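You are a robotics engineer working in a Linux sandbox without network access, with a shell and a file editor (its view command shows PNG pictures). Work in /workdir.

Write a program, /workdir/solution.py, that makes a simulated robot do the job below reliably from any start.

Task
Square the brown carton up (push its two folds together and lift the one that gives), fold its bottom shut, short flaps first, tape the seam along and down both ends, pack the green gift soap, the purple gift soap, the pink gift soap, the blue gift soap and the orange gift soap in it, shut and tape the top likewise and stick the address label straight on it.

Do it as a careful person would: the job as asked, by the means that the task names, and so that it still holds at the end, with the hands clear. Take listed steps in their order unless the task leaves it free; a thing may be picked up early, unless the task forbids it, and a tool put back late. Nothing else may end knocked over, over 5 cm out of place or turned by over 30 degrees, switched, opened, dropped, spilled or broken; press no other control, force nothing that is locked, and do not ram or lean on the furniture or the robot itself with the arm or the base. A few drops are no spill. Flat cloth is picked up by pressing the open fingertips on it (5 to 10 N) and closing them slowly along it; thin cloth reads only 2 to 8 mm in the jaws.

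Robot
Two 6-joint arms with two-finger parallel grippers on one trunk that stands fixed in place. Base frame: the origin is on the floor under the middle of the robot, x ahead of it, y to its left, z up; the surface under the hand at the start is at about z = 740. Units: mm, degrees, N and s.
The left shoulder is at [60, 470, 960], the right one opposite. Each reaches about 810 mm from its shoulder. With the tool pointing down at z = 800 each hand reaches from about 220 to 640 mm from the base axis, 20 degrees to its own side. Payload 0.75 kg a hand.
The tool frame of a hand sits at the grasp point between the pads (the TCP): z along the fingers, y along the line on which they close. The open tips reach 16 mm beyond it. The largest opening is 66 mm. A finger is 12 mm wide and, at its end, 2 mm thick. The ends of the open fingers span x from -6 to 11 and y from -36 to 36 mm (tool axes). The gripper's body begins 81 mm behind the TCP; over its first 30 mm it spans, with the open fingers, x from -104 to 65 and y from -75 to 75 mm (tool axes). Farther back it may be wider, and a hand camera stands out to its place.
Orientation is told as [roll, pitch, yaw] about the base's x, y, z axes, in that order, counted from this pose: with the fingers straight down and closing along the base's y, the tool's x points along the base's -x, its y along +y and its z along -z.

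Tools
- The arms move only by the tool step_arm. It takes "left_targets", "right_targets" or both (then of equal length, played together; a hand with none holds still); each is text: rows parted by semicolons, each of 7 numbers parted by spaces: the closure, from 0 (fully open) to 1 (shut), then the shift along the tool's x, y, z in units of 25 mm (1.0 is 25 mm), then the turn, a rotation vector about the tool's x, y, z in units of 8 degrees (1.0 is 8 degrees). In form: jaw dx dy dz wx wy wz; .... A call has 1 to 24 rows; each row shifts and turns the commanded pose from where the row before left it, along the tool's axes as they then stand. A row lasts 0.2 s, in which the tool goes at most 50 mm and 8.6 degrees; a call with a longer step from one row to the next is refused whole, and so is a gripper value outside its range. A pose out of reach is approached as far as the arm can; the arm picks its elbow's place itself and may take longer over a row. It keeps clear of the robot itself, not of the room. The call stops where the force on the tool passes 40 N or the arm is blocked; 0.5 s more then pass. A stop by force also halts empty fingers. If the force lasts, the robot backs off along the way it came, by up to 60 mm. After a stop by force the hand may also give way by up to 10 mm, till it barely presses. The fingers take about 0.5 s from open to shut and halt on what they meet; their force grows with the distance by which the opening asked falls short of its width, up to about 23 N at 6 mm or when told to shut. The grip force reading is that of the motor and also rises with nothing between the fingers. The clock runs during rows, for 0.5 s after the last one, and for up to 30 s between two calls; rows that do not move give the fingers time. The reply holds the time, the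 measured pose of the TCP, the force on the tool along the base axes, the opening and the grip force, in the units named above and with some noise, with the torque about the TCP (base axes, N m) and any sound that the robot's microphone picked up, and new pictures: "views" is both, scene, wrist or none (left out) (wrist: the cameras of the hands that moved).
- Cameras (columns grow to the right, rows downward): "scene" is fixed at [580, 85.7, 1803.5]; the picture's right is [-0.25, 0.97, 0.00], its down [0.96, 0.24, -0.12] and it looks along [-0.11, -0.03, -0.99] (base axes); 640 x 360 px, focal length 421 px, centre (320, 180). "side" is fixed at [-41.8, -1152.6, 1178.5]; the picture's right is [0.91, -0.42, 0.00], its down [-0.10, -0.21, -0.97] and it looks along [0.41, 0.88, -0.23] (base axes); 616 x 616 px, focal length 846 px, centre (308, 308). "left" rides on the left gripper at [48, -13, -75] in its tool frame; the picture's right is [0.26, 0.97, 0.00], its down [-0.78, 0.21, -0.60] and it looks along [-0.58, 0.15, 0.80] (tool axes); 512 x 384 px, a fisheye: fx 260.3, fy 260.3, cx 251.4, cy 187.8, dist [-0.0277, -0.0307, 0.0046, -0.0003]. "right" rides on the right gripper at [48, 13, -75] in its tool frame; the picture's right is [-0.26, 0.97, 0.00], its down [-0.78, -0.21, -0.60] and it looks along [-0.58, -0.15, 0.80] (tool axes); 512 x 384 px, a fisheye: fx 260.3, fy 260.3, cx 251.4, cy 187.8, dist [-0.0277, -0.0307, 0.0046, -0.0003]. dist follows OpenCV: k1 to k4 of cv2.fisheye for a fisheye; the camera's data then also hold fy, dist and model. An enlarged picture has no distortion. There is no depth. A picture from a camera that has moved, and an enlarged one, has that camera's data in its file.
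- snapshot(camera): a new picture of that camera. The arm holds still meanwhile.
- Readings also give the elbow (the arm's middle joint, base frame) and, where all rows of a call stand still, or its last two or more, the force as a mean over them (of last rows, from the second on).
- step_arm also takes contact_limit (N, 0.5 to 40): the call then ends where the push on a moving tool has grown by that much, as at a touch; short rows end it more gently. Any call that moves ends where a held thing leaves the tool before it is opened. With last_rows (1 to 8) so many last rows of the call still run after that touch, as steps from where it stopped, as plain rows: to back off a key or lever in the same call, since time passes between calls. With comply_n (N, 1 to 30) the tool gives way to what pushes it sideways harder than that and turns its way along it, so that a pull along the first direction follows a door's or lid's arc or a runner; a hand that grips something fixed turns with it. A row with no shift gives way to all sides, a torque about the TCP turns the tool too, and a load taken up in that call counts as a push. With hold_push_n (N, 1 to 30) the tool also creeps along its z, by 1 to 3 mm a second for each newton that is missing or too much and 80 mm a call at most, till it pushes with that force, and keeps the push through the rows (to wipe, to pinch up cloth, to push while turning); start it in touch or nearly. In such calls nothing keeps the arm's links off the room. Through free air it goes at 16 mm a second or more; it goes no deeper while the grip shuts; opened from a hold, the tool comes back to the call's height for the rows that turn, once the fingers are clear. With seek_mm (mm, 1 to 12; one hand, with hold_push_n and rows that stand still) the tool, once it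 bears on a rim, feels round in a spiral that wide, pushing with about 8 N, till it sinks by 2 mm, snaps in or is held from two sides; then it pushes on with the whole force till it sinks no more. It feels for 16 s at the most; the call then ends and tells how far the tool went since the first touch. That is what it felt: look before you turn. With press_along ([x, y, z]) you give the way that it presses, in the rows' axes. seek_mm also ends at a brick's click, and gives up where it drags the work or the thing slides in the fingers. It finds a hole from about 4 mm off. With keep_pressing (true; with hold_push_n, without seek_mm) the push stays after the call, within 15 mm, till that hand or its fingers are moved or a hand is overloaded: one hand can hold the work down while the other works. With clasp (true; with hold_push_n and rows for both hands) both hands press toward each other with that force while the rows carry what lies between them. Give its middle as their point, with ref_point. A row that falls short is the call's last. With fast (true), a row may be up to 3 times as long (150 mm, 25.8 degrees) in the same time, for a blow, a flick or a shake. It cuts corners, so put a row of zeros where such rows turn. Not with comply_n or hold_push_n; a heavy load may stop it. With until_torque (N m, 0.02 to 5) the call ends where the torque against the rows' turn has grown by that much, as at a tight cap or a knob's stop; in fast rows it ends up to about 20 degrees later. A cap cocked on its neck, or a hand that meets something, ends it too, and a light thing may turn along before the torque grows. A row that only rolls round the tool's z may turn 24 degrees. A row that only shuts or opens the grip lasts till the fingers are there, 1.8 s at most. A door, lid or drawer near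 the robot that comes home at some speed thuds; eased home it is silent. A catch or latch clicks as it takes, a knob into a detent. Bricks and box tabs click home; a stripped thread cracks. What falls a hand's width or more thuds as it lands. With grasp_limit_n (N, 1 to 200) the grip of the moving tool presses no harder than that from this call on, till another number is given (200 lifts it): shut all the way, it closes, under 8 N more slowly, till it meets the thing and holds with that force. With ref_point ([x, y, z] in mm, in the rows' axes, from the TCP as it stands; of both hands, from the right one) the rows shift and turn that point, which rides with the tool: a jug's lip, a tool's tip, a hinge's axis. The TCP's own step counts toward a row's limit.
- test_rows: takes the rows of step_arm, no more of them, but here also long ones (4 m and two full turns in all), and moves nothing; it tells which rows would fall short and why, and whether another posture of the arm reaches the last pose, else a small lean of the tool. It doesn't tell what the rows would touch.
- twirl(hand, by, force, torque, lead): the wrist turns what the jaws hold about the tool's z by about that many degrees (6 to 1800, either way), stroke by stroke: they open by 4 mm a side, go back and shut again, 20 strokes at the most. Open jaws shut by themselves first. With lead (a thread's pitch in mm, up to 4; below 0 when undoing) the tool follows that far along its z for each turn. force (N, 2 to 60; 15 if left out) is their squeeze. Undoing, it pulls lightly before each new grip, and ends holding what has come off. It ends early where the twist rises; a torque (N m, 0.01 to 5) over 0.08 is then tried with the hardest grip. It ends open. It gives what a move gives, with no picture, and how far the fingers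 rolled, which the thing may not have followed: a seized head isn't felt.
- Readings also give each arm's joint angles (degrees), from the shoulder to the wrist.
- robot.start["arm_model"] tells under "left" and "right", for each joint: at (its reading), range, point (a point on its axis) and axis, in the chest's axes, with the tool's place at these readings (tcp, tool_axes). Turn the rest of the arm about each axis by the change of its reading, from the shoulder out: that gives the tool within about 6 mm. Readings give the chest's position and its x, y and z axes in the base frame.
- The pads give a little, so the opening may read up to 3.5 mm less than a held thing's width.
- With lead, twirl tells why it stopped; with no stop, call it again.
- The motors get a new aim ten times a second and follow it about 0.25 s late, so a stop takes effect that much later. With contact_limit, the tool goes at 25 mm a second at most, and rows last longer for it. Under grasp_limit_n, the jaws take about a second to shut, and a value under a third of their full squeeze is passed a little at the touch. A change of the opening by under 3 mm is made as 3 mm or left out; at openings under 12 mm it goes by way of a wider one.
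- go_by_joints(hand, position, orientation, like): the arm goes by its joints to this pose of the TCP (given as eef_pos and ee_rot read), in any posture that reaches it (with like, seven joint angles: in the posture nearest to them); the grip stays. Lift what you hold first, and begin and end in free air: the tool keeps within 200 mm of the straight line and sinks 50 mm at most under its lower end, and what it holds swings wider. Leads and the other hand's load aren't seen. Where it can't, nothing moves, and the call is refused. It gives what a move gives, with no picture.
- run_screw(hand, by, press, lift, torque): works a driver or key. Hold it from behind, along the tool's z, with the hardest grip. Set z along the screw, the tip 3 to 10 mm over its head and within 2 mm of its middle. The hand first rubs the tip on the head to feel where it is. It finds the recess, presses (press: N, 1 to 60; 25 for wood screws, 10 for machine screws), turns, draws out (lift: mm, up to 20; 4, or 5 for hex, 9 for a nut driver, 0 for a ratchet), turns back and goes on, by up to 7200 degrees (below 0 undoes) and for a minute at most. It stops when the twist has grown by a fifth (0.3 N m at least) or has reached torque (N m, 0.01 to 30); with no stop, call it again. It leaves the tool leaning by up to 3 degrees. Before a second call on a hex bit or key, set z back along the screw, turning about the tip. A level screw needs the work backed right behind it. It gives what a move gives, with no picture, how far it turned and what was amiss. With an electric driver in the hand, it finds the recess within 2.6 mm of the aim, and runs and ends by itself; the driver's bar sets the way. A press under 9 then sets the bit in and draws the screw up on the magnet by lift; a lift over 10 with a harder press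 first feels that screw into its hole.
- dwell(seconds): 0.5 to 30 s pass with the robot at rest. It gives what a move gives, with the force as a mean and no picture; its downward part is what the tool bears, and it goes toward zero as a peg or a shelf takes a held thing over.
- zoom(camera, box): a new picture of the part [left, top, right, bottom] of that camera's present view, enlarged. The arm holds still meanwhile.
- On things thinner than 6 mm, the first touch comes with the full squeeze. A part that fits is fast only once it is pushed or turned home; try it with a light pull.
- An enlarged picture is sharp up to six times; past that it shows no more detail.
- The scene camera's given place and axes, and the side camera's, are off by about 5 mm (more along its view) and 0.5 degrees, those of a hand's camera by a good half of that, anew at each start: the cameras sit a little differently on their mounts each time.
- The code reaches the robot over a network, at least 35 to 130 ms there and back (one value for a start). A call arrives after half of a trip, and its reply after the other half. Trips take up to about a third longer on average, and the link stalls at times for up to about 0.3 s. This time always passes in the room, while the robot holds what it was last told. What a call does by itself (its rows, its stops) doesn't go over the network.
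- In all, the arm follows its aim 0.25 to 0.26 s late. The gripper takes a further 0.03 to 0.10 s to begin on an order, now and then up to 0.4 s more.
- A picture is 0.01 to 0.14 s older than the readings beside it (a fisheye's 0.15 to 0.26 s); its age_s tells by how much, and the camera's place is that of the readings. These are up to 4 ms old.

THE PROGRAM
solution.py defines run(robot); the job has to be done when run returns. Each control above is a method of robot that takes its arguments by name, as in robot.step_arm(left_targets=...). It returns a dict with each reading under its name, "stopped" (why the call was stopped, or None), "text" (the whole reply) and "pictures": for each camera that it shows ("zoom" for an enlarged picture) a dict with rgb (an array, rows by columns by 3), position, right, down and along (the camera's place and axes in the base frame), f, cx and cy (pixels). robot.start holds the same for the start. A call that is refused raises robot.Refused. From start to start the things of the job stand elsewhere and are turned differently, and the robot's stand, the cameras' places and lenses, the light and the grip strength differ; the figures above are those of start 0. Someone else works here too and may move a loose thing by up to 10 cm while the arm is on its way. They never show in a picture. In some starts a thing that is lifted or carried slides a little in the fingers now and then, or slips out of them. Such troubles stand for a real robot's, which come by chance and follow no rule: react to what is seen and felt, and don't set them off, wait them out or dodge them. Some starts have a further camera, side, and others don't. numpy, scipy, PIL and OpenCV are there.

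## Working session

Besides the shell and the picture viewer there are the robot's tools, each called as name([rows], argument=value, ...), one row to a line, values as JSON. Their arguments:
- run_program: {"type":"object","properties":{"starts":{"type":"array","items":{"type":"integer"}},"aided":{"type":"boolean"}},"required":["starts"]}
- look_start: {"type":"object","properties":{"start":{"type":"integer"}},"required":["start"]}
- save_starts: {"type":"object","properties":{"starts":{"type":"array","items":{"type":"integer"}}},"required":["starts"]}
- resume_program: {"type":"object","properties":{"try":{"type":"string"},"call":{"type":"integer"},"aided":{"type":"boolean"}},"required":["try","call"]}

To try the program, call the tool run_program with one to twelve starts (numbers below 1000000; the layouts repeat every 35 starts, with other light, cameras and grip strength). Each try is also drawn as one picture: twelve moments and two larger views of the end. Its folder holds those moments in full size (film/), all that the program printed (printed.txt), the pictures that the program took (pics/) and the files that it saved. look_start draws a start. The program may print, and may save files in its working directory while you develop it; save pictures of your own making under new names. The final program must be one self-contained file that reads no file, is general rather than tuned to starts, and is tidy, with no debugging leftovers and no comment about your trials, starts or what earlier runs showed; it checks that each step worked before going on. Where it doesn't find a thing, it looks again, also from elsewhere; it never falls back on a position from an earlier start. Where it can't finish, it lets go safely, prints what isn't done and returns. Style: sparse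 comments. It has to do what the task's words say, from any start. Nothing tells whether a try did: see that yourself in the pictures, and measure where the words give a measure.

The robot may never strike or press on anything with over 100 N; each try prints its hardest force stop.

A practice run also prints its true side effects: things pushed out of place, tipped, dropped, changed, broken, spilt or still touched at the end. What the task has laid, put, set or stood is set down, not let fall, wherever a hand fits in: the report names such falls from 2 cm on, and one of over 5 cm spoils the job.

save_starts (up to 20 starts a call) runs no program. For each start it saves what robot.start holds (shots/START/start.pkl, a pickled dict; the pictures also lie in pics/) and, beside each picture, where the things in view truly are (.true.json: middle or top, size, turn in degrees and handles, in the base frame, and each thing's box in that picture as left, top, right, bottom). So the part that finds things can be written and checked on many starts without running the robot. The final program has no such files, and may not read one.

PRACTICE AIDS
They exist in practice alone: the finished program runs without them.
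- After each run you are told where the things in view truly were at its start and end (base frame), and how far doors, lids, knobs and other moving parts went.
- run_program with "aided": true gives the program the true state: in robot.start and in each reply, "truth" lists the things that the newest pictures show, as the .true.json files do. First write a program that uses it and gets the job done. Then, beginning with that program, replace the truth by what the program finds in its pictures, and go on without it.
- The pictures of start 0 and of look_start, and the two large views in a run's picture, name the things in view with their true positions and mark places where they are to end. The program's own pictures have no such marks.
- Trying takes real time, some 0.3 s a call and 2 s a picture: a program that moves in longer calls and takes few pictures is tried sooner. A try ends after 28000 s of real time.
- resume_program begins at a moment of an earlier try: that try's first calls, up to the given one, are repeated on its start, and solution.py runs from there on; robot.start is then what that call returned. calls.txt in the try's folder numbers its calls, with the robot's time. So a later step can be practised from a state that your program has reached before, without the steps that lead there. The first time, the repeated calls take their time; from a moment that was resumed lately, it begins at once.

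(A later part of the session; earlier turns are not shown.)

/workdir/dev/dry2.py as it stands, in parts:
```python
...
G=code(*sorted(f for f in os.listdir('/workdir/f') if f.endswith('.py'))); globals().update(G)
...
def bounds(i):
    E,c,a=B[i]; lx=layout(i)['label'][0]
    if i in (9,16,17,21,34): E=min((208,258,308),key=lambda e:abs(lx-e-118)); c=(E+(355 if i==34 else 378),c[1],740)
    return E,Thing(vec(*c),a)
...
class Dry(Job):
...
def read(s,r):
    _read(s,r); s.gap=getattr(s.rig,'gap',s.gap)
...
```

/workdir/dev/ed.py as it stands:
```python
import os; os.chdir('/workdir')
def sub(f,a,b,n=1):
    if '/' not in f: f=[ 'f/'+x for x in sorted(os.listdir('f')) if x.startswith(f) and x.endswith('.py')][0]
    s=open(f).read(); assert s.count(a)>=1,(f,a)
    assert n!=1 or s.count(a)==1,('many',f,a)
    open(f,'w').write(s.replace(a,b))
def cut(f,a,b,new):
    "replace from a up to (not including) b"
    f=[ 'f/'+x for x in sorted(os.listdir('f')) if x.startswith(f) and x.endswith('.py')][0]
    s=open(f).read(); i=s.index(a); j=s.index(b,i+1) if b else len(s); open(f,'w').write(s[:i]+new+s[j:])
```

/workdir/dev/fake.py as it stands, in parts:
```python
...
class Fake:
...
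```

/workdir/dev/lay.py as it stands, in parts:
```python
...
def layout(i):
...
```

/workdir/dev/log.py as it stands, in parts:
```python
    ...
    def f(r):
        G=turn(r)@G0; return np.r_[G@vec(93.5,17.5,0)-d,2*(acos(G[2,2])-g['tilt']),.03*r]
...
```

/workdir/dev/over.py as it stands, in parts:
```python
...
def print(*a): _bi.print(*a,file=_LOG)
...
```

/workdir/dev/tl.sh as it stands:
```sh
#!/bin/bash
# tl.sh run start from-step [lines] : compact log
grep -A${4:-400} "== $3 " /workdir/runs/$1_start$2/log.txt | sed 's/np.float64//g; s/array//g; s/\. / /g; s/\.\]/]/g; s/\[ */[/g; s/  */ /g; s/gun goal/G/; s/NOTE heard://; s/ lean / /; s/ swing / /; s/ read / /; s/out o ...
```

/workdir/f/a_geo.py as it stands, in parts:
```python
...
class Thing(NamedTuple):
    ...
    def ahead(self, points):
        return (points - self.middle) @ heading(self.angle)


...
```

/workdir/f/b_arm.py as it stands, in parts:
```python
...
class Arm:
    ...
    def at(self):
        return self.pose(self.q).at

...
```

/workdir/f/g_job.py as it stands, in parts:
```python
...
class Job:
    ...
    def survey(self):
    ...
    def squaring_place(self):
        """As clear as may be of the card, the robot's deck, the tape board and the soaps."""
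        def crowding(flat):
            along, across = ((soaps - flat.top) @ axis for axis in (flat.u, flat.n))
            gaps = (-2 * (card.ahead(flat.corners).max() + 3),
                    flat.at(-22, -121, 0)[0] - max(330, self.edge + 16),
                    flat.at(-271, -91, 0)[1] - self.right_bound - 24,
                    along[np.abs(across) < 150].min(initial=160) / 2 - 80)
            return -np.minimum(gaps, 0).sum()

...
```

```bash
cd /workdir/dev && python3 t_seam.py 124 126 2>&1 | cut -c1-200 | head -90; diff ../bak/124/b_arm.py ../f/b_arm.py
```

```text
124 103  | B (-99,0) r [-101,-2] rr rr [15,6] | T (-95,-0) r r [-84,-0] rr rr [28,-2]
124 35  | B (-98,53) [-102,56] (-93,55) [-99,50] [-88,54] (-92,47) [-93,48] [32,47] | B (-107,8) r r [-85,1] rr rr [39,-6]
124 44  | B (-99,10) r [-112,5] rr rr [12,-4] | T (-94,-2) r [-93,-6] rr rr [34,-9]
124 50  | B (-106,10) r [-96,3] rr rr [32,-7] | T (-91,38) [-94,37] (-90,34) [-86,39] (-91,37) [-88,37] [-86,35] [40,37] | T (-96,7) r [-101,-5] rr rr [26,-5]
124 51  | B (-101,-3) r [-97,-11] rr rr [21,-9] | T (-96,0) r r [-96,-8] rr rr [28,-6]
124 54  | B (-103,2) r [-113,-5] r rr [16,-7] | T (-95,-6) sr r r [-90,-14] r r [-93,-1] rr rr [20,-8] | T (-93,1) sr [-85,-4] rr rr [45,-9]
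124 60  | B (-104,2) r [-96,-6] rr rr [24,-3] | T (-98,2) r [-103,-4] rr rr [24,-6]
124 63  | B (-107,-2) r [-94,-0] rr rr [20,-11]
124 66  | B (-99,1) r [-111,-4] rr rr [16,1] | T (-95,7) sr [-96,-8] rr rr [27,-12]
124 69 
124 97  | B (-99,6) r [-96,-5] rr rr [20,-7]
124 99 
126 35  | B (-104,3) r [-95,-3] rr rr [31,-4] | B (-104,4) r [-97,-2] rr rr [35,-3]
126 36  | B (-105,1) r [-96,-5] rr rr [20,-6] | T r (-98,-3) r [-95,-5] s ! | T (-102,0) r [-94,-4] rr rr [25,-1]
126 37  | B (-105,10) r [-96,-2] rr rr [32,-9] | B (-107,10) r [-99,-7] rr rr [22,-10] | B (-106,14) r [-100,-1] rr rr [26,-2] | T (-96,1) r [-104,-3] rr rr [22,1]
126 38  | B (-101,7) r [-128,-18] [-127,-9] s ! | B (-96,4) r [-104,-3] rr rr [18,-5] | B (-96,6) r [-103,-6] rr rr [20,-5] | B (-102,0) r s ! | B (-97,4) r [-98,-5] rr rr [19,1] | B (-98,8) r [-98,-6
126 45  | B (-106,9) r [-102,-2] rr rr [16,-2] | B (-106,10) r [-109,-3] rr rr [15,-6] | B (-104,3) r [-108,-3] rr rr [13,4] | T (-101,2) r [-101,-4] rr rr [25,-1]
126 47  | B (-105,0) r [-108,-3] rr rr [21,-4] | B (-105,7) r s ! | B (-100,0) r s ! | B (-97,5) r [-99,1] rr rr [20,-8] | B (-104,2) r [-106,2] rr rr [14,4] | T (-97,1) r r [-91,1] r rr [20,-3]
126 48  | B (-99,2) r [-109,4] rr rr [15,5] | B (-97,5) r [-106,4] rr rr [15,4]
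126 63  | B (-105,7) r [-93,-4] s ! | B (-109,2) r [-100,-5] rr rr [16,-6] | T (-90,1) [-90,1] s (-96,-0) [-102,2] (-103,7) ! | T (-81,13) [-98,-1] s (-100,2) [-103,4] (-99,4) ! | T (-96,8) [-93,-0] s
126 67  | B (-108,-3) r [-97,-5] rr rr [16,-13] | B r (-102,3) r r [-89,-5] r rr [20,-9] | T r (-119,-13) s ! | T (-98,1) r [-99,-7] rr rr [16,2]
126 69 
126 97  | B (-101,9) r [-106,-3] rr rr [21,-6] | B (-98,7) r [-107,-7] rr rr [20,-10] | T (-96,4) r [-101,1] rr rr [23,1]
126 99  | B (-102,-5) r [-101,-11] r s (-105,-13) r [-95,-10] r (-114,-15) r [-100,-11] r [13,-11] | B (-103,-3) r [-107,-9] rr rr [15,-12] | B (-95,-2) r r [-91,-8] (-111,-12) r r [-89,-8] (-112,-19)
15d14
< DECK_FRONT, DECK_TOP = 181, 842
154c153
<             if margin(q) < 0 or np.abs(q - last.wanted).max() > 60:
---
>             if margin(q) < -8 or np.abs(q - last.wanted).max() > 60:
155a155
>             q = np.clip(q, *JOINT_RANGE.T)
201,204c201,207
<     def clears_deck(self, pose):
<         """The robot keeps the hand off its own deck, and goes by its readings in that."""
<         points = self.outline(self.posture(pose) - self.zero)
<         return not any((points[:, 0] < DECK_FRONT) & (points[:, 2] < DECK_TOP))
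---
>     def first_allowed(self, poses):
>         """The first of some near poses that the robot does not find too close to its own deck."""
>         for pose in map(self.goal.then, poses):
>             row = self.rows([(self.track([pose], self.row.wanted)[0], pose.jaw, pose.push)])[-1]
>             if "fall short" not in self.rig.call("test_rows", **{self.name + "_targets": self.spell([row])})["text"]:
>                 break
>         return pose
289a293,296
> 
>     def hold_down(self, pose, force):
>         self.move(pose.pushing(-force / 3 * UP), speed=30)
>         self.press(-force * UP)
```

```bash
cd /workdir && grep -A40 "== 1 " runs/126_start69/log.txt | dev/cl 260 | head -40; grep "zero" runs/126_start69/log.txt | dev/cl 300; grep -A16 "== 1 " runs/125_start69/log.txt | dev/cl 260; grep -A16 "== 1 " runs/124_start69/log.txt | dev/cl 260
```

```text
#52 == 1 square the carton t92 real92
#63 FORCE r 27 [-10 -6 24] [34 29 110 4 29 2] ['<module>', 'square', 'slide']
#69 look lying [425 68 9 2 0 0 0 0] moved [3 -1 0] true-est [1.2 -3.5 -1.1] w? b[? 0 0 -1] t[? 0 0 -1]
#84 felt left 20.9/6 20.7/6 20.3/5 18.7/4 17.0/5 16.8/7 16.5/9 16.5/11 16.4/12
#123 end pin lz748
#124 look lying [427 68 9 2 0 0 0 0] moved [2 0 0] true-est [1.5 -3.1 -1.1] w? b[? 0 -0 -1] t[? 0 0 -1]
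#142 felt right 15.7/4 14.7/4 12.5/5 10.9/4 9.1/4 7.3/5 6.0/6 5.6/5 3.9/5 2.6/6 2.5/11
#160 lift dip61 13/7.8 15/7.8/-1,-1 15/8.0/-8,-3 15/8.0/-8,-3 14/8.0/-8,-3 13/8.0/-7,-2 14/8.0/-7,-2 15/8.0/-8,-3 13/8.0/-7,-4 14/8.0/-5,-3 15/8.0/-4,-3
#163 look lying [424 71 8 2 0 0 0 0] moved [-2 3 0] true-est [1.6 -3.6 -1.7] w? b[? 0 -0 -1] t[? 0 0 -1]
#163 TROUBLE the carton is not square ['square:1261'] l[158 744 1158] gap0.0 r[302 -608 1149] gap65.6
#165 w? b[? ? ? ?] t[? ? ? ?]
#167 look lying [424 71 8 3 1 2 0 0] moved [0 0 0] w? b[? ? ? ?] t[? ? ? ?]
#211 TROUBLE the finger missed the ledge ['square:1257', 'g:1942', 'pin:1314'] l[302 36 745] gap0.0 r[302 -608 1149] gap65.6
#213 w2 b[1 0 -0 -1] t[? 0 0 -1]
#219 look lying [425 72 8 2 5 -12 -2 8] moved [1 1 0] true-est [1.7 -3.5 -1 ] w2 b[1 0 -0 -1] t[? 0 ? ?]
#231 NOTE left hand out of reach, approached as far as the arm can: row 1 (row 1: the arm would meet the robot's body; short by 4.0 mm and 1.0 degrees)
#242 NOTE left hand out of reach, approached as far as the arm can: row 1 (row 1: the arm would meet the robot's body; short by 3.0 mm and 1.0 degrees)
#258 end pin lz748
#259 look lying [426 71 8 2 5 -12 -2 8] moved [1 -1 0] true-est [1.8 -3.6 -1 ] w? b[? 0 -0 -1] t[? 0 0 -1]
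#274 felt right 17.1/4 14.8/4 12.9/4 11.1/4 8.6/4 8.5/4 6.5/4 5.3/5 3.6/4 2.7/7 2.6/10
#292 lift dip64 16/8.0 17/7.9/-1,1 16/8.1/-8,-2 16/8.1/-8,-1 17/8.1/-9,-2 16/8.1/-8,-1 18/8.1/-7,-0 16/8.1/-8,-1 16/8.1/-7,-2 18/8.1/-3,-1 17/8.1/-2,-1
#296 look lying [424 73 8 2 5 -12 -2 8] moved [-2 3 0] true-est [1.8 -3.7 -1.5] w? b[? -1 -0 -1] t[? 0 0 -1]
#296 TROUBLE the carton is not square ['square:1261'] l[129 740 1160] gap0.0 r[303 -610 1148] gap65.6
#298 w? b[? ? ? ?] t[? ? ? ?]
#300 look lying [424 73 8 2 7 -7 0 1] moved [0 0 0] w? b[? ? ? ?] t[? ? ? ?]
#340 end pin lz748
#341 look lying [429 71 9 2 7 -7 0 1] moved [5 -2 1] true-est [1.5 -3.6 -1.1] w? b[? -0 -0 -1] t[? 0 0 -1]
#356 felt right 15.8/4 14.6/5 12.6/4 11.2/5 10.0/4 7.8/4 6.7/5 5.0/4 3.0/5 2.8/7 2.8/10
#365 FORCE r 27 [-9 -24 -9] [36 21 98 36 50 16] ['square', 'lift_fold_', 'lift_fold']
#374 NOTE left hand out of reach, approached as far as the arm can: row 6 (row 6: the arm would meet the robot's body; short by 15.0 mm and 0.0 degrees)
#374 lift dip51 15/7.9 16/7.9/-1,1 16/7.9/-2,1 16/7.9/-3,0 19/11.1/12,8 24/15.1/33,14 16/4.9/-7,-1 15/4.9/-2,-1 15/4.9/-2,-1 14/4.9/0,-1 16/4.9/2,-1
#378 look lying [444 192 5 11 7 -7 0 1] moved [15 121 -4] true-est [2.5 -4.4 -1.2] w? b[? -0 1 -1] t[? ? 0 -1]
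#378 TROUBLE the carton is not square ['square:1261'] l[112 744 1171] gap0.0 r[300 -609 1146] gap65.6
#380 w? b[? ? ? ?] t[? ? ? ?]
#381 FAILED Trouble('the carton is not square') ['attempt:1167', 'told:1966', 'square:1261']
#383 w? b[? ? ? ?] t[? ? ? ?]
#52 zero [0.3 -0.1 -0.2 -1.8 2.3 -1.4] [1.8 -0.1 -0 -3.6 -0.8 -1.8] bounds 208 -236 215 Thing(middle=([568 , -58.6, 740 ]), angle=(9.0)) n 9
#52 == 1 square the carton t0 real71
#55 left hand would fall short: row 7, 8, 9, 10, 11, 12, 13, 14, 15, 16, 17, 18, 19, 20, 21, 22, 23 (row 7: the arm would meet the robot's body; short by 5.0 mm and 0.0 degrees; no clear posture reaches the last pose from here)
#55 9 90 742 41:335 43:329 45:320 47:311 49:308 52:305
#55 0 90 742 41:338 43:332 45:323 47:314 49:308 52:305
#55 9 90 736 41:341 43:332 45:326 47:317 49:308 52:305
#55 9 75 742 41:335 43:329 45:320 47:311 49:305 52:305
#55 9 105 742 41:335 43:329 45:320 47:311 49:308 52:308
#55 -10 90 742 41:338 43:332 45:323 47:317 49:308 52:308
#55 25 90 742 41:320 43:314 45:305 47:305 49:302 52:299
#55 DONE t104 real84
#52 == 1 square the carton t92 real87
#63 FORCE r 28 [-5 -4 27] [33 29 110 4 29 1] ['<module>', 'square', 'slide']
#69 look lying [426 53 9 2 0 0 0 0] moved [4 -2 0] true-est [1.4 -3.4 -1.1] w? b[? 0 0 -1] t[? 0 ? -1]
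#82 felt left 21.4/5 21.5/5 20.9/4 20.1/5 17.4/6 17.2/8 17.1/7 16.8/11
#88 end pin lz748
#89 look lying [431 52 9 2 0 0 0 0] moved [5 -1 0] true-est [1.5 -3.2 -1.1] w? b[? 0 -0 -1] t[? 0 0 -1]
#101 felt right 16.9/3 14.5/4 13.4/4 12.9/4 10.8/4 9.5/4 7.9/9 7.7/10
#110 felt right 17.1/4 15.2/4 13.6/4 12.7/5 11.2/4 11.1/7 10.7/12
#127 felt right 15.7/3 14.7/3 12.4/4 11.4/5 9.0/4 8.1/4 5.7/5 4.8/5 4.5/5 3.1/5 2.3/4 2.2/8 2.0/11
#136 FORCE r 29 [-9 -26 -9] [34 19 102 36 49 13] ['square', 'lift_fold_', 'lift_fold']
#137 NOTE stops so far: 1
#137 STOP stopped in row 6 (right hand): the arm was blocked; the commanded pose is now th
#137 FORCE r 9 [8 4 -3] [34 21 98 34 50 17] ['square', 'lift_fold_', 'lift_fold']
#137 lift dip53 12/8.3 13/8.3/-2,-1 13/8.3/-2,-1 13/8.3/-3,-1 20/12.2/14,7 26/16.7/35,13
#137 TROUBLE stopped in row 6 (right hand): the arm was blocked; the commanded pose is now the measured one ['square:1243', 'lift_fold_:1956', 'lift_fold:1317', 'move:1871'] l[327 21 760] gap0.0 r[403 -152 869] gap66.0
#139 w43 b[4 0 -0 -1] t[-0 ? -0 -1]
#140 NOTE stops so far: 1
```

```bash
cd /workdir/dev && cat show.py | head -30; ls ../runs/126_start69/shot | tr '\n' ' '; python3 show.py 3 0.8 126:69:50,124,164,165,259,341,379,380,382
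```

```text
"show.py cols scale run:start:n,n,n ..."
from ld import *
cols,sc=int(sys.argv[1]),float(sys.argv[2]); ims=[]
for a in sys.argv[3:]:
    r,s,ns=a.split(':'); D=glob.glob(f'/workdir/runs/{r}_start{s}')[0]; have=sorted(int(f[-8:-4]) for f in glob.glob(D+'/shot/*.pkl'))
    for n in ns.split(','):
        for k in ([h for h in have if int(n.split('-')[0])<=h<=int(n.split('-')[1])] if '-' in n else [min(have,key=lambda h:abs(h-int(n)))]):
            d=shot(f'{D}/shot/{k:04d}.pkl'); im=d['rgb']; f=sc*640/im.shape[1] if im.shape[1]>im.shape[0] else sc*480/im.shape[0]; im=cv2.resize(im,None,fx=f,fy=f,interpolation=cv2.INTER_AREA); cv2.putText(im,f'{s}#{k}',(4,16),0,.55,(255,255,0),2); ims.append(im)
sheet(ims,cols)
0007.pkl 0010.pkl 0015.pkl 0018.pkl 0021.pkl 0026.pkl 0029.pkl 0034.pkl 0037.pkl 0040.pkl 0042.pkl 0043.pkl 0048.pkl 0050.pkl 0051.pkl 0052.pkl 0069.pkl 0124.pkl 0163.pkl 0164.pkl 0165.pkl 0167.pkl 0212.pkl 0213.pkl 0219.pkl 0259.pkl 0296.pkl 0297.pkl 0298.pkl 0300.pkl 0341.pkl 0378.pkl 0379.pkl 0380.pkl 0382.pkl 0383.pkl 
```

View /workdir/v/a.png

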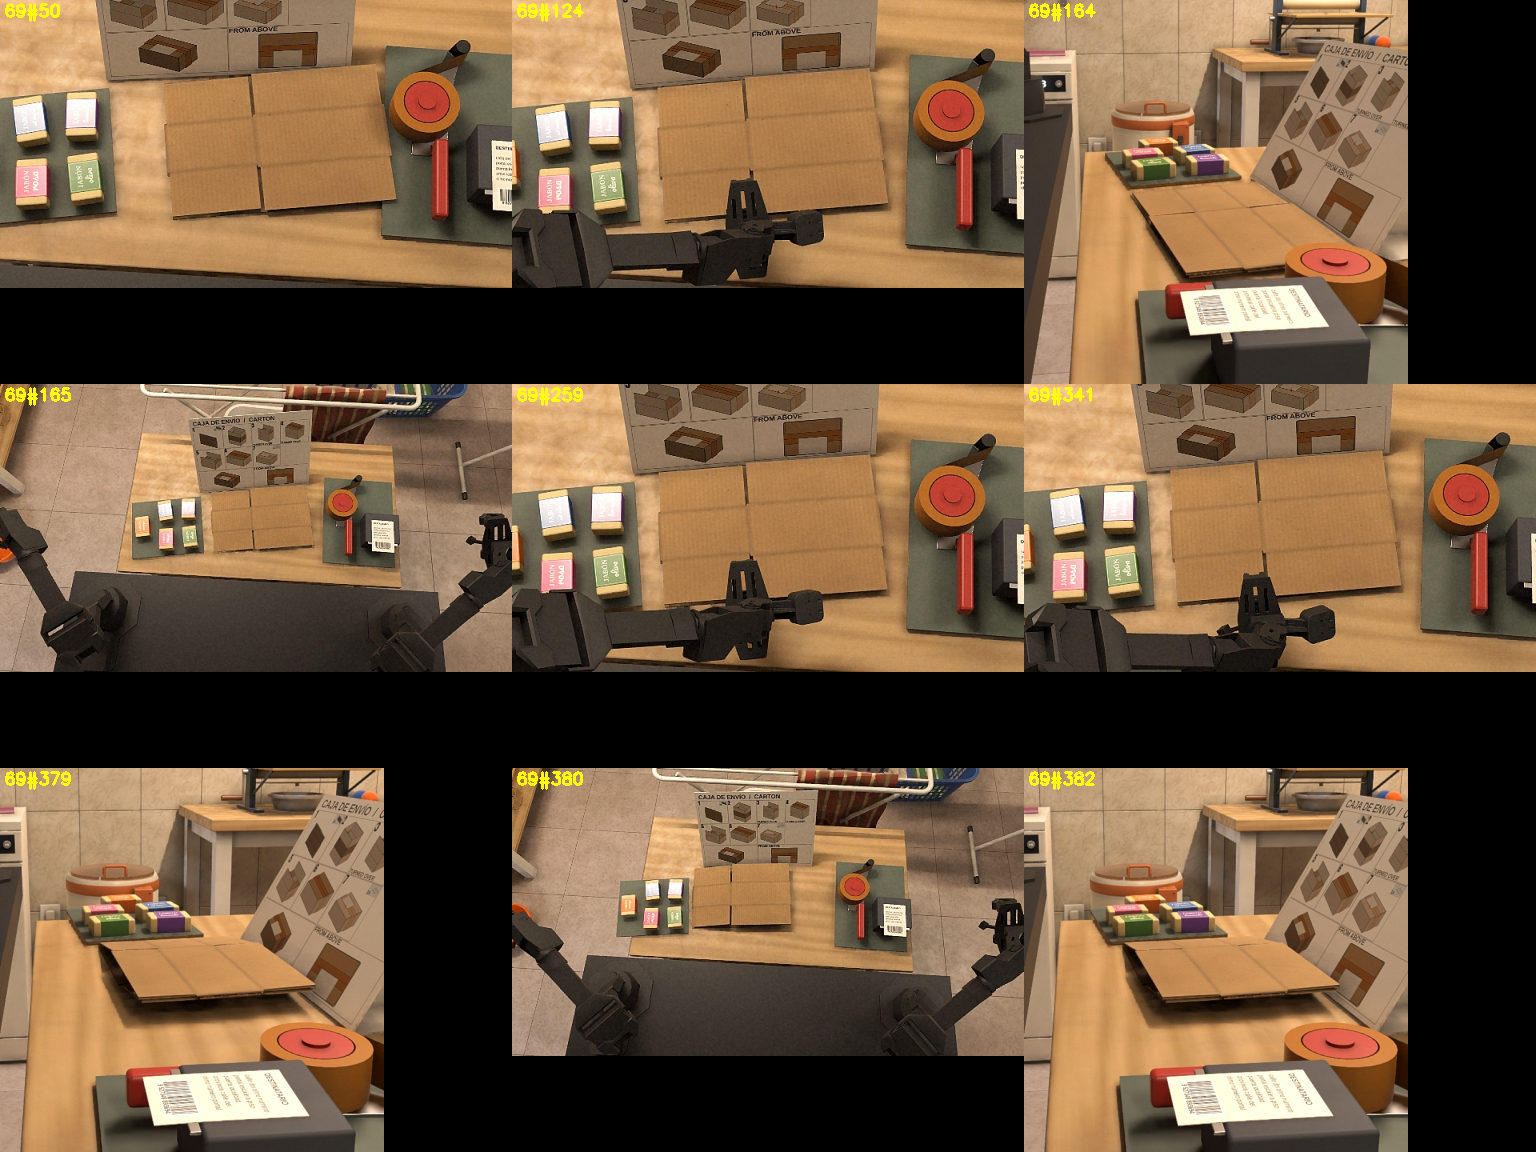

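```bash
cd /workdir && for d in runs/124_* runs/126_*; do echo -n "${d##*start} "; grep -h " lift " $d/log.txt | sed 's/.* lift //' | head -1 | cut -c1-170; done; cat dev/t_deck.py | head -30
```

```text
103 dip41 9/0.6 10/0.5/1,2 6/0.6/-0,0 7/0.6/-1,-0 7/0.6/-3,-2 6/0.6/-4,-2 7/0.6/-4,-2 6/0.6/-5,-6 6/0.6/-7,-5 6/0.6/-7,-8 8/0.6/-5,-16
35 dip42 15/6.3 17/6.2/-0,-0 18/6.2/0,-0 17/6.2/-2,-1 18/6.2/-3,-0 17/6.2/-4,-1 17/6.2/-4,-1 17/6.2/-6,-3 17/6.2/-7,-4 17/6.2/-7,-5 16/6.1/-3,-14
44 dip43 15/2.7 16/2.6/-0,1 15/2.7/-2,-0 15/2.7/-1,0 16/2.7/-0,2 16/2.7/-3,-2 16/2.7/-5,1 16/2.7/-3,-3 16/2.7/-7,-7 14/2.7/-12,-11 15/2.7/-12,-14
50 dip45 16/6.8 16/6.9/-1,1 17/6.9/-0,2 16/6.9/-2,-0 16/6.9/-4,0 17/6.9/-4,1 16/6.9/-5,0 17/6.9/-6,-1 17/6.9/-7,-2 17/6.9/-6,-3 17/6.5/-2,-12
51 dip46 14/4.7 14/4.7/-0,1 14/4.7/1,1 15/4.7/-1,-2 15/4.7/-1,-1 15/4.7/-2,-1 14/4.7/-2,-1 15/4.7/-4,-3 15/4.7/-4,-4 15/4.7/-5,-6 16/4.7/-2,-14
54 dip41 14/7.9 17/7.8/2,2 16/7.8/1,0 16/7.8/-3,-1 16/7.8/-3,-1 16/7.8/-4,-2 17/7.8/-3,-1 16/7.8/-5,-5 16/7.8/-5,-6 16/7.8/-7,-7 18/7.7/-3,-17
60 dip48 13/5.7 14/5.7/-1,2 14/5.7/-1,3 15/5.7/-2,1 16/6.6/8,8 21/10.5/28,14 15/5.5/-3,0 15/5.5/-5,-2 15/5.5/-5,-2 16/5.5/-5,-4 16/5.4/-5,-6
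63 dip43 13/5.0 14/4.9/-1,0 14/4.8/-1,0 15/4.8/-2,-1 15/4.9/-4,-1 15/4.8/-4,-1 15/4.8/-4,-1 14/4.8/-5,-2 16/4.8/-4,-3 15/4.8/-5,-4 16/5.2/-1,-12
66 dip44 14/3.2 16/3.2/1,0 16/3.2/0,1 16/3.2/-1,-1 16/3.2/-2,-1 17/3.2/-2,-1 16/3.2/-3,-3 17/3.2/-5,-3 16/3.2/-8,-8 16/3.2/-10,-14 15/3.2/-12,-15
69 dip53 12/8.3 13/8.3/-2,-1 13/8.3/-2,-1 13/8.3/-3,-1 20/12.2/14,7 26/16.7/35,13
97 dip47 14/7.2 15/7.2/-1,-0 16/7.2/-2,-0 16/7.2/-2,-1 16/7.2/-3,-1 16/7.2/-4,-1 16/7.2/-4,-1 16/7.2/-5,-3 15/7.2/-5,-3 16/7.2/-6,-3 17/7.0/-2,-13
99 dip54 14/4.9 16/4.5/1,0 16/4.5/0,0 16/4.5/-3,-0 20/7.9/17,12 26/14.0/37,11
35 dip42 14/6.7 15/6.6/-0,1 15/6.6/-2,-1 15/6.6/-2,1 16/6.6/-4,0 16/6.6/-4,1 16/6.6/-4,0 16/6.6/-6,-3 17/6.6/-5,-1 17/6.6/-6,-3 17/6.8/-2,-13
36 dip43 16/5.6 15/5.6/0,0 15/5.6/0,1 16/5.6/-3,-1 17/5.6/-5,-1 16/5.6/-5,-0 17/5.6/-4,-0 17/5.6/-7,-2 17/5.6/-6,-2 17/5.6/-8,-4 16/5.5/-4,-13
37 dip42 13/4.2 14/3.6/0,0 14/3.6/0,1 14/3.6/-1,0 14/3.6/-2,0 13/3.7/-2,-1 14/3.6/-4,-1 12/3.6/-4,-4 14/3.6/-4,-3 14/3.6/-5,-4 14/3.6/-2,-12
38 dip42 15/5.7 16/5.6/1,2 16/5.7/1,2 17/5.7/-1,-0 16/5.7/-2,-1 17/5.7/-2,-1 16/5.8/-2,-1 16/5.8/-5,-3 15/5.8/-4,-5 17/5.9/-6,-7 18/5.8/-2,-18
45 dip43 16/5.5 16/5.2/-1,-1 16/5.2/0,1 15/5.2/-2,-1 16/5.2/-2,-1 16/5.2/-3,-1 16/5.2/-3,-1 16/5.2/-5,-3 14/5.2/-5,-4 15/5.2/-6,-5 17/5.2/-2,-13
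47 dip43 12/1.7 16/1.3/-2,-1 15/1.3/-2,0 15/1.3/-3,-1 16/1.3/-3,0 16/1.3/-4,-0 15/1.3/-5,-1 15/1.3/-6,-3 16/1.3/-6,-4 15/1.3/-6,-5 16/1.3/-3,-12
48 dip43 17/7.9 18/7.9/-1,0 17/7.7/-0,-1 16/7.7/-1,-1 18/7.7/-3,-2 18/7.7/-3,-1 16/7.7/-3,-0 17/7.7/-7,-3 18/7.7/-5,-3 18/7.7/-6,-4 18/7.6/-2,-15
63 dip43 14/5.8 15/5.2/-2,-0 14/5.2/-2,-0 14/5.2/-3,-1 15/5.2/-4,-1 16/5.2/-3,-1 15/5.2/-4,-1 15/5.2/-5,-3 15/5.2/-4,-3 15/5.2/-4,-4 16/5.5/-2,-12
67 dip48 13/6.7 14/6.7/-1,1 14/6.7/2,3 14/6.7/0,1 15/6.7/-1,1 14/6.7/-1,1 14/6.7/-2,0 14/6.7/-3,-1 14/6.7/-3,-2 15/6.8/-5,-4 16/6.5/-0,-12
69 dip61 13/7.8 15/7.8/-1,-1 15/8.0/-8,-3 15/8.0/-8,-3 14/8.0/-8,-3 13/8.0/-7,-2 14/8.0/-7,-2 15/8.0/-8,-3 13/8.0/-7,-4 14/8.0/-5,-3 15/8.0/-4,-3
97 dip43 15/7.4 17/7.4/-1,-1 16/7.4/-1,-0 17/7.4/-3,-2 17/7.4/-4,-1 16/7.4/-3,-1 17/7.4/-4,-1 16/7.4/-6,-2 16/7.4/-7,-4 16/7.4/-6,-4 20/7.7/-1,-14
99 dip46 14/4.5 12/4.4/4,1 10/4.4/4,-1 11/4.5/3,-2 12/4.5/-2,-6 12/4.5/-4,-5 12/4.5/-5,-4 11/4.5/-9,-6 10/4.5/-11,-8 10/4.5/-14,-12 12/4.5/-12,-16
from ld import *
from fake import Fake
G=code(*sorted(f for f in os.listdir('/workdir/f') if f.endswith('.py'))); globals().update(G)
r=Rig(Fake(29,G)); a=r.left
for az,dip in ((0,47),(-15,47),(-30,47),(-15,42),(-15,55),(-30,55),(-15,63)):
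    print(az,dip,min(x for x in range(270,360) if a.clears_deck(To(vec(x,0,745),aim(az,dip,90)))))
a=r.right; a.tip=ZERO
for az in (60,75,90):
    try: print(az,min(x for x in range(215,360) if a.clears_deck(To(vec(x,-490,826),frame(aim(az,14)[:,2],UP)))))
    except Trouble as t: print(az,t)
```

```bash
cd /workdir && cat dev/dry2.py; cat dev/fake.py | head -60
```

```text
"kinematic dry run of the job over layouts: python3 dry2.py [-v] layouts..."
from ld import *
from lay import layout
from fake import Fake
import traceback,os
G=code(*sorted(f for f in os.listdir('/workdir/f') if f.endswith('.py'))); globals().update(G)
B=pickle.load(open('/workdir/dev/bounds.pkl','rb'))
def bounds(i):
    E,c,a=B[i]; lx=layout(i)['label'][0]
    if i in (9,16,17,21,34): E=min((208,258,308),key=lambda e:abs(lx-e-118)); c=(E+(355 if i==34 else 378),c[1],740)
    return E,Thing(vec(*c),a)
G['SAG'][:]=0; G['STICTION'][:]=0; G['STICTION_LOADED'][:]=0; G['STIFFNESS'][:]*=1e3
class Dry(Job):
    stage=''
    def look(s,expected=None,*_,**k):
        if expected is not None and not hasattr(s,'edge'): expected=Carton(LYING,s.L['c'],s.L['yaw']+90,2)
        s.carton=s.rig.carton=expected or s.carton; s.rig.tuck(); return s.carton
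    def find_label(s,*a): return Thing(vec(*s.L['label'],824),s.L.get('lyaw',-90)+90)
    def find_gun(s): return Thing(s.label.at(0,109,-46),s.label.angle)
    def find_soaps(s): return {k:Thing(vec(*c,779),y) for k,(c,y) in s.L['soaps'].items()}
Eye.survey=lambda s:None
G['refined']=lambda p,t,*a,**k:t; G['taped_part']=lambda *a:1; G['find_label']=lambda p,near,span,angle:Thing(near,angle)
def feel(s,reach,way=-UP): z=752 if s.side<0 else 741.5; s.move(To(level(s.at,z))); return s.at[2]
Arm.feel=feel
_read=Arm.read
def read(s,r):
    _read(s,r); s.gap=getattr(s.rig,'gap',s.gap)
Arm.read=read
GAPS=dict(take_soap=49,stand_up=3,take_gun=21,splay=3,drag=3,pack=49,take_label=.5)
def wrapstage(n):
    f=getattr(Job,n)
    def g(s,*a,**k):
        old=s.stage; s.stage=n; s.rig.gap=GAPS.get(n,getattr(s.rig,'gap',0)); r=f(s,*a,**k); s.stage=old; return r
    setattr(Dry,n,g)
ST='slide pin lift_fold stand_up fold_short_flaps fold_long_flaps hold_shut take_gun run_tape put_gun clasp splay pack drag hold_short_flaps fold_top take_label lay_label press_label'.split()
for n in ST:
    if hasattr(Job,n): wrapstage(n)
if os.path.exists('/workdir/dev/dry_extra.py'): exec(open('/workdir/dev/dry_extra.py').read())
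GUNPTS=(GUN_FACES.reshape(-1,3)-GUN_GRIP)@GUN_IN_HAND.T
V='-v' in sys.argv; ids=[int(a) for a in sys.argv[1:] if a[0]!='-'] or range(35)
for i in ids:
    r=Fake(i,G); j=Dry(r); j.L=layout(i); G['find_bounds']=lambda *a:bounds(i); W={}
    def watch(h,q):
        a=r.A[h]; p,R,(P,_)=a.forward(q); o=p+(np.vstack([HAND_OUTLINE,GUNPTS]) if j.stage in('run_tape','put_gun') and h=='right' and a.load>.3 else HAND_OUTLINE)@R.T; w=W.setdefault((j.stage,h[0]),[0,999,999,999,999])
        if j.stage==os.environ.get('DRAW'): TRACE.append(o)
        if os.environ.get('DECK')==j.stage and ((o[:,2]<839)&(o[:,0]<185)).any():
            k=np.argmin(np.where(o[:,2]<839,o[:,0],999)); print(h,o[k].round(),'tool',((o[k]-p)@R).round(),'tcp',p.round(),[f'{f.name}:{f.lineno}' for f in traceback.extract_stack()[-12:-4] if f.name not in ('g','move','play','call')])
        low=o[o[:,2]<839]; w[0]=max(w[0],norm(P[3]-P[0])); w[1]=min(w[1],margin(q)); w[2]=min(w[2],abs(q[4]))
        w[3]=min(w[3],low[:,0].min()-185 if len(low) else 999); w[4]=min(w[4],((o[:,2]-740)*.72-j.rig.card.ahead(o)+999*((o[:,1]<getattr(j,'right_bound',0)+5)|(o[:,1]>getattr(j,'right_bound',0)+490))).min())
    r.watch=watch; r.both=lambda:hands_apart(r,j.stage); msg=''
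    try:
        for step in STEPS: step(j) if callable(step) else getattr(j,step)()
    except Trouble as t: msg=f'FAIL {j.stage}: {t}'+(traceback.format_exc() if V else '')
    bad=[f"{k[0][:12]}.{k[1]}:"+','.join(n+f'{v:.0f}' for n,v,b in zip(('w','m','s','deck','card'),w,(w[0]>564,w[1]<3,w[2]<6,w[3]<0,w[4]<5)) if b or V) for k,w in W.items() if V or w[0]>564 or w[1]<3 or w[2]<6 or w[3]<0 or w[4]<5]
    print(i,f't{r.t:.0f}',('\n  ' if V else ' ').join(bad),'|',*[f'{k[0][:9]}.{k[1]}{v:.0f}' for k,v in LEAN.items() if v>4],'| near',*[f'{k[:11]}{v:.0f}' for k,v in NEAR.items() if v<30],msg); '-w' in sys.argv and print(*[(k,v) for k,v in WHERE.items() if NEAR[k]<30],sep='\n'); os.environ.get("K") and print({k:round(v) for k,v in NEAR.items() if k[:1]=="L" and v<110}); LEAN.clear(); NEAR.clear(); WHERE.clear()
    if TRACE:
        pic=Picture(r.start['pictures']['scene']); im=cv2.resize(pic.rgb,None,fx=2,fy=2); P=np.vstack(TRACE); TRACE.clear(); c=j.rig.card
        gap=(P[:,2]-740)*.72-c.ahead(P)
        for p in pic.pixel(P[gap<3]): cv2.circle(im,tuple((2*p).astype(int).tolist()),2,(255,0,0),-1)
        for p in pic.pixel(np.array([c.at(0,y) for y in range(-300,300,10)])): cv2.circle(im,tuple((2*p).astype(int).tolist()),1,(0,255,255),-1)
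        m=(2*pic.pixel(c.at(-60,-100))).astype(int); im=im[max(m[1]-200,0):m[1]+200,max(m[0]-280,0):m[0]+280].copy(); cv2.putText(im,str(i),(4,16),0,.55,(255,255,0),2)
        globals().setdefault('IMS',[]).append(im); sheet(IMS,3)
"kinematic stand-in for the robot"
import pickle,numpy as np,json
from scipy.spatial.transform import Rotation as Rot
R0=np.diag([-1.,1,-1])
class Fake:
    class Refused(Exception): pass
    def __init__(s,i,G):
        s.start=pickle.load(open(f'/workdir/shots/{i}/start.pkl','rb')); s.G=G; s.t=0; s.n=0; s.pics=0; s.i=i
        class Rg: robot=s
        s.A={h:G['Arm'](Rg,h) for h in ('left','right')}; s.q={h:a.q for h,a in s.A.items()}; s.jaw={h:0 for h in s.A}; s.watch=None
        for a in s.A.values(): a.tip=np.zeros(3)
    def reply(s,**k):
        s.n+=1; r=dict(stopped=None,text='',time_s=s.t,**k)
        for h,a in s.A.items():
            q=s.q[h]; q=q+s.G['SAG']*a.gravity(q); p,R,_=a.forward(q)
            r.update({h+'_force':[0,0,0],h+'_eef_pos':p,h+'_ee_rot':Rot.from_matrix(R@R0).as_euler('xyz',True),h+'_finger_gap':66*(1-s.jaw[h]),h+'_joint angles':np.insert(q,2,0)})
        return r
    def step_arm(s,**k):
        T={h:np.array([[float(v) for v in r.split()] for r in k[h+'_targets'].split(';')]) for h in s.A if h+'_targets' in k}; P={h:s.A[h].forward(s.q[h])[:2] for h in T}
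        n=len(list(T.values())[0]); assert n<=24
        for i in range(n):
            for h in T:
                a=s.A[h]; r=T[h][i]; p,R=P[h]
                assert np.linalg.norm(r[1:4])*25<=50 and np.linalg.norm(r[4:])*8<=8.6,r
                p=p+R@r[1:4]*25; R=R@Rot.from_rotvec(np.radians(r[4:]*8)).as_matrix(); s.q[h]=a.track([s.G['To'](p,R)],s.q[h])[0]; s.jaw[h]=r[0]; P[h]=p,R
                if s.watch: s.watch(h,s.q[h])
            s.both()
        s.t+=.2*n+.7; return s.reply()
    def go_by_joints(s,hand,position,orientation,like):
        s.q[hand]=np.delete(like,2); s.t+=1.5; return s.reply()
    def dwell(s,seconds): s.t+=seconds; return s.reply()
    def zoom(s,camera,box): s.pics+=1; return s.reply(pictures={'zoom':s.start['pictures'][camera]},truth=json.load(open(f'/workdir/shots/{s.i}/pics/000_scene.true.json'))['things']+json.load(open(f'/workdir/shots/{s.i}/pics/000_side.true.json'))['things'])
    def snapshot(s,camera): s.pics+=1; return s.reply(pictures={camera:s.start['pictures'][camera]})
    def test_rows(s,**k): return s.reply()
```

```bash
cd /workdir && python3 - <<'E'
import sys; sys.path.insert(0,'dev')
from ed import *
sub('g','''            gaps = (-2 * (card.ahead(flat.corners).max() + 3),
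''','''            beyond = card.ahead(flat.corners).max()
            gaps = (-.3 * (beyond + 3), -2 * (beyond - 4),
''')
E
cd dev; cat > t_sq.py <<'E'
exec(open('dry2.py').read().split("V='-v'")[0])
for i in range(35):
    r=Fake(i,G); j=Dry(r); j.L=layout(i); G['find_bounds']=lambda *a:bounds(i); r.both=lambda:0; j.survey(); f=j.squaring_place()
    print(i,f.state[:3].round(),'tip %.0f'%f.at(-22,-121,0)[0],'beyond %.0f'%j.rig.card.ahead(f.corners).max(),'edge',j.edge,end=' | ' if i%2==0 else '\n')
E
OMP_NUM_THREADS=1 python3 t_sq.py
```

```text
0 [470.  72.   0.] tip 349 beyond -92 edge 308 | 1 [466. -23.   0.] tip 345 beyond -4 edge 208
2 [470.  66.   0.] tip 349 beyond -5 edge 258 | 3 [452.  97.  -2.] tip 330 beyond -54 edge 258
4 [470. 117.   0.] tip 349 beyond -13 edge 258 | 5 [470.  76.   0.] tip 349 beyond -67 edge 308
6 [470.  21.   0.] tip 349 beyond -102 edge 308 | 7 [470. 148.   0.] tip 349 beyond -46 edge 258
8 [470. 110.   0.] tip 349 beyond -48 edge 258 | 9 [470.  67.   0.] tip 349 beyond -90 edge 308
10 [470. -30.   0.] tip 349 beyond -46 edge 258 | 11 [470. 116.   0.] tip 349 beyond -98 edge 308
12 [470.  -6.   0.] tip 349 beyond -56 edge 258 | 13 [470.  -6.   0.] tip 349 beyond -56 edge 258
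14 [470. 110.   0.] tip 349 beyond -51 edge 308 | 15 [460.  22.   0.] tip 339 beyond -4 edge 208
16 [460. 119.   0.] tip 339 beyond -4 edge 208 | 17 [470. 129.   0.] tip 349 beyond -44 edge 258
18 [470.  69.   0.] tip 349 beyond -12 edge 208 | 19 [470. 167.   0.] tip 349 beyond -108 edge 308
20 [470.  61.   0.] tip 349 beyond -44 edge 258 | 21 [470.  91.   0.] tip 349 beyond -44 edge 258
22 [470. 111.   0.] tip 349 beyond -88 edge 308 | 23 [470. 109.   0.] tip 349 beyond -38 edge 258
24 [470.  92.   0.] tip 349 beyond -8 edge 208 | 25 [460. 110.   0.] tip 339 beyond -4 edge 208
26 [470. 157.   0.] tip 349 beyond -38 edge 258 | 27 [452. -23.   0.] tip 331 beyond 2 edge 208
28 [470. -33.   0.] tip 349 beyond -104 edge 308 | 29 [426.  27.   9.] tip 310 beyond 4 edge 208
30 [460.  83.   0.] tip 339 beyond -4 edge 208 | 31 [470. 127.   0.] tip 349 beyond -50 edge 258
32 [454.  92.  -8.] tip 331 beyond 1 edge 208 | 33 [470. 182.   0.] tip 349 beyond -31 edge 308
34 [460.  57.   0.] tip 339 beyond -3 edge 258 | 
```

```bash
cd /workdir && dev/tl.sh 126 35 10 22; dev/tl.sh 126 67 12 40; grep -l "left the tool\|leaves the tool" runs/1[012]*/log.txt; grep -h "STOP" runs/12[46]*/log.txt | cut -d' ' -f3- | sed 's/row [0-9]*//' | cut -c1-70 | sort | uniq -c
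```

```text
#625 == 10 pack the purple soap t1042 real1327
#631 glance (([-8., 4]), 0)
#636 gap 47.3 N 11.4 lag [0.1 -0.9 1.5]
#637  thud
#637 STOP stopped in row 16 (left hand): the held thing left the tool; the commanded pose 
#637 FORCE l 2 [-1 1 0] [44 34 68 41 73 -50] ['pack']
#637 TROUBLE stopped in row 16 (left hand): the held thing left the tool; the commanded pose is now the measured one ['<lambda>:1157', 'pack:1630', 'm
#639 w88 b[90 90 90 90] t[-0 1 -27 4]
#663 felt left 213.5/0 213.5/2 211.4/3 209.2/5 205.2/4 200.4/3 196.6/4 192.8/4 188.8/4 183.4/4 180.4/4 176.3/3 172.7/4 169.2/4 164.9/4 160.8/4 156.6/4
#668 look standi [406 27 88 92 -2 0 9 -30] moved [0 -1 0] true-est [3.1 -1.1 -0.5] 2 w88 b[90 ? ? 90] t[-0 1 -27 -0]
#674 TROUBLE the purple soap was not found ['<lambda>:1157', 'pack:1628', 'take_soap:1648', 'find_soap:1675'] l[234 667 1122] gap65.6 r[299 -655 1179]
#676 w88 b[90 ? ? 90] t[-0 1 ? -0]
#679 look standi [406 27 88 91 -2 0 1 -26] moved [0 0 0] w? b[? ? ? ?] t[? ? ? ?]
#685 TROUBLE the purple soap was not found ['<lambda>:1157', 'pack:1628', 'take_soap:1648', 'find_soap:1675'] l[237 667 1123] gap65.6 r[299 -655 1179]
#687 w88 b[90 ? ? 90] t[-0 1 ? -0]
#690 look standi [407 27 88 91 -2 0 8 5] moved [0 0 0] w? b[? ? ? ?] t[? ? ? ?]
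#696 TROUBLE the purple soap was not found ['<lambda>:1157', 'pack:1628', 'take_soap:1648', 'find_soap:1675'] l[235 670 1122] gap65.6 r[299 -655 1179]
#698 w88 b[90 ? ? 90] t[-0 1 ? -0]
#700 FAILED Trouble('the purple soap was not found') ['attempt:1167', 'told:1966', '<lambda>:1157', 'pack:1628', 'take_soap:1648']
#702 w? b[? ? ? ?] t[? ? ? ?]
#643 == 12 pack the blue soap t1124 real1383
#649 glance None
#649 TROUBLE the blue soap is not under the hand ['<lambda>:1157', 'pack:1628', 'take_soap:1655'] l[423 332 838] gap65.7 r[308 -650 1175] gap36.3
#651 w? b[? ? ? 90] t[? 1 ? -4]
#656 look standi [384 32 91 89 -3 1 -6 -31] moved [0 0 0] true-est [0.7 2.2 -1 ] -1 w? b[? 90 ? 90] t[-0 1 ? -4]
#662 glance (([2., 5]), 1)
#668 gap 49.6 N 10.4 lag [0.7 -1.5 1.4]
#669 STOP stopped in row 5 (left hand): the held thing left the tool; the commanded pose i
#669 FORCE l 5 [4 -3 1] [32 -4 133 -12 39 44] ['pack']
#669 TROUBLE stopped in row 5 (left hand): the held thing left the tool; the commanded pose is now the measured one ['<lambda>:1157', 'pack:1630', 'mo
#671 w90 b[90 ? ? 90] t[-0 ? ? -4]
#695 felt left 145.2/4 141.4/6 137.3/5 133.9/4 129.6/5 125.7/4 121.6/5 118.2/4 114.1/5 109.9/5 106.1/5 101.9/4 97.7/5 93.8/5 89.7/5 86.5/5 82.2/5 78.6
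#700 look standi [384 32 91 89 -2 29 -6 -30] moved [0 0 0] true-est [1.2 2.2 -1 ] -1 w90 b[90 ? ? 90] t[-0 1 ? -4]
#705 glance (([-1., -0]), 0)
#710 gap 49.6 N 10.0 lag [0.7 0.4 1.3]
#719 look standi [385 32 91 89 -3 1 -6 -30] moved [1 0 0] true-est [0.1 2.3 -1 ] -1 w? b[? 90 90 ?] t[-0 1 -28 -4]
#719 == 13 pack the orange soap t1279 real1581
#723 glance (([1., 3]), 1)
#730 gap 49.6 N 9.9 lag [1.1 -1.3 1.6]
#731 STOP stopped in row 5 (left hand): the held thing left the tool; the commanded pose i
#731 FORCE l 2 [-2 0 0] [8 -4 133 -1 36 8] ['pack']
#731 TROUBLE stopped in row 5 (left hand): the held thing left the tool; the commanded pose is now the measured one ['<lambda>:1157', 'pack:1630', 'mo
#733 w? b[90 90 ? 90] t[-0 1 ? -4]
#757 felt left 146.0/4 142.7/4 138.4/4 134.9/5 130.9/4 127.0/5 122.4/5 119.0/5 114.7/5 110.7/5 106.5/5 102.2/5 98.9/5 94.6/4 90.6/4 86.6/5 82.6/4 78.6
#762 look standi [384 32 91 89 -3 -2 -6 -28] moved [-1 0 0] true-est [0.6 2.4 -1 ] -1 w? b[? ? ? 90] t[-0 1 ? -4]
#766 glance (([1., 3]), 0)
#772 gap 49.6 N 10.6 lag [0.5 0 0.8]
#773 STOP stopped in row 6 (left hand): the held thing left the tool; the commanded pose i
#773 FORCE l 2 [-2 0 -1] [8 -6 131 -1 41 7] ['pack']
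#773 TROUBLE stopped in row 6 (left hand): the held thing left the tool; the commanded pose is now the measured one ['<lambda>:1157', 'pack:1630', 'mo
#775 w? b[90 90 ? 90] t[-0 1 ? -4]
#803 felt left 164.2/5 161.0/5 156.2/5 152.4/4 148.8/6 144.4/4 141.1/5 136.6/5 132.9/5 128.7/5 124.6/6 120.1/4 116.0/5 112.0/5 108.4/4 104.2/5 100.8/5
#808 look standi [385 32 91 88 -3 1 -6 -30] moved [0 0 0] true-est [0.1 2.3 -1 ] -1 w? b[? ? ? 90] t[-0 1 ? -4]
#812 glance (([1., 3]), 1)
#819 gap 49.6 N 10.3 lag [0.2 -1.4 0.9]
#828 look standi [384 33 91 88 -3 1 -6 -29] moved [-1 1 0] true-est [1 1.5 -1 ] -1 w90 b[90 ? 90 90] t[-0 1 -28 -4]
#828 == 14 move it back t1461 real1787
#835 gap 2.5 N 26.1 lag [0.4 -0.1 0.2]
#837 followed 1 l at [105 -33 36] lag [2 -1 -0] push [1 -1 -0]
#842 look standi [374 -66 57 88 -3 1 -8 -30] moved [8 4 4] true-est [1.4 3.8 -1 ] -1 w90 b[90 ? 90 ?] t[0 1 -28 -4]
#842 == 15 fold the top t1491 real1820
runs/120_start67/log.txt
runs/124_start50/log.txt
runs/124_start63/log.txt
runs/126_start35/log.txt
runs/126_start67/log.txt
      1 stopped in  (left hand): the arm was blocked (hand on something outsid
      1 stopped in  (left hand): the arm was blocked; the commanded pose is no
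      4 stopped in  (left hand): the force on the tool passed its limit at 40 
      4 stopped in  (left hand): the held thing left the tool; the commanded p
     10 stopped in  (right hand): the arm was blocked (hand on something outsi
      3 stopped in  (right hand): the arm was blocked; the commanded pose is n
      2 stopped in  (right hand): the force on the tool passed its limit at 40
      2 stopped in  (right hand): the held thing left the tool; the commanded 
```

```bash
cd /workdir && for r in 120_start67 124_start50 124_start63; do grep -B3 -A3 "STOP.*left the tool" runs/$r/log.txt | grep -v felt | dev/cl 250; echo; done; grep -h "TROUBLE.*left the tool" runs/126*/log.txt | sed 's/.*l\[/l[/' | dev/cl; cd dev; python3 show.py 3 0.8 126:35:631,638,668 126:67:720,763,809
```

```text
#474 == 13 pack the orange soap t900 real1030
#480 glance (([4., 5]), 1)
#488 gap 49.6 N 9.8 lag [-2.5 -0.5 0.2]
#489 STOP stopped in row 6 (left hand): the held thing left the tool; the commanded pose i
#489 FORCE l 2 [-2 0 -1] [8 -7 130 -1 42 8] ['pack']
#489 TROUBLE stopped in row 6 (left hand): the held thing left the tool; the commanded pose is now the measured one ['<lambda>:1112', 'pack:1578', 'move:1843', 'move:395'] l[385 423 912] gap13.9 r[306 -653 1176] gap36.3
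#491 w? b[? 90 ? 90] t[-0 1 ? -4]

#619 end hold_shut lz843
#625 glance (([1., 1]), 0)
#634 gap 23.1 N 9.4 lag [0.8 -1 0.4]
#635 STOP stopped in row 12 (right hand): the held thing left the tool; the commanded pose
#635 FORCE r 2 [-2 -1 -1] [23 6 121 -18 40 -141] ['tape', 'take_gun']
#635 TROUBLE stopped in row 12 (right hand): the held thing left the tool; the commanded pose is now the measured one ['tape:1411', 'g:1899', 'take_gun:1451', 'move:1871'] l[302 -53 845] gap65.8 r[424 -357 881] gap7.5
#637 w88 b[90 ? ? 90] t[90 ? 86 89]

#341  rip
#343  snap, thud
#343 STOP stopped in row 7 (right hand): the held thing left the tool; the commanded pose 
#343 FORCE r 5 [-3 -1 -4] [18 -15 106 1 31 -15] ['look', 'look', 'tuck']
#347 look on its [410 -104 44 88 92 89 34 55] moved [3 1 0] true-est [1.5 0.7 -1 ] -1 w? b[91 90 90 90] t[? ? ? ?]
#353 TROUBLE the tape gun was not found ['tape:1409', 'find_gun:1213', 'find:636'] l[325 603 1182] gap0.0 r[225 -669 1117] gap65.5

l[353 8 954] gap22.6 r[299 -655 1178] gap36.6
l[343 326 886] gap11.2 r[308 -650 1175] gap52.4
l[380 427 885] gap11.2 r[308 -650 1177] gap66.0
l[381 426 904] gap13.9 r[308 -651 1178] gap66.0
```

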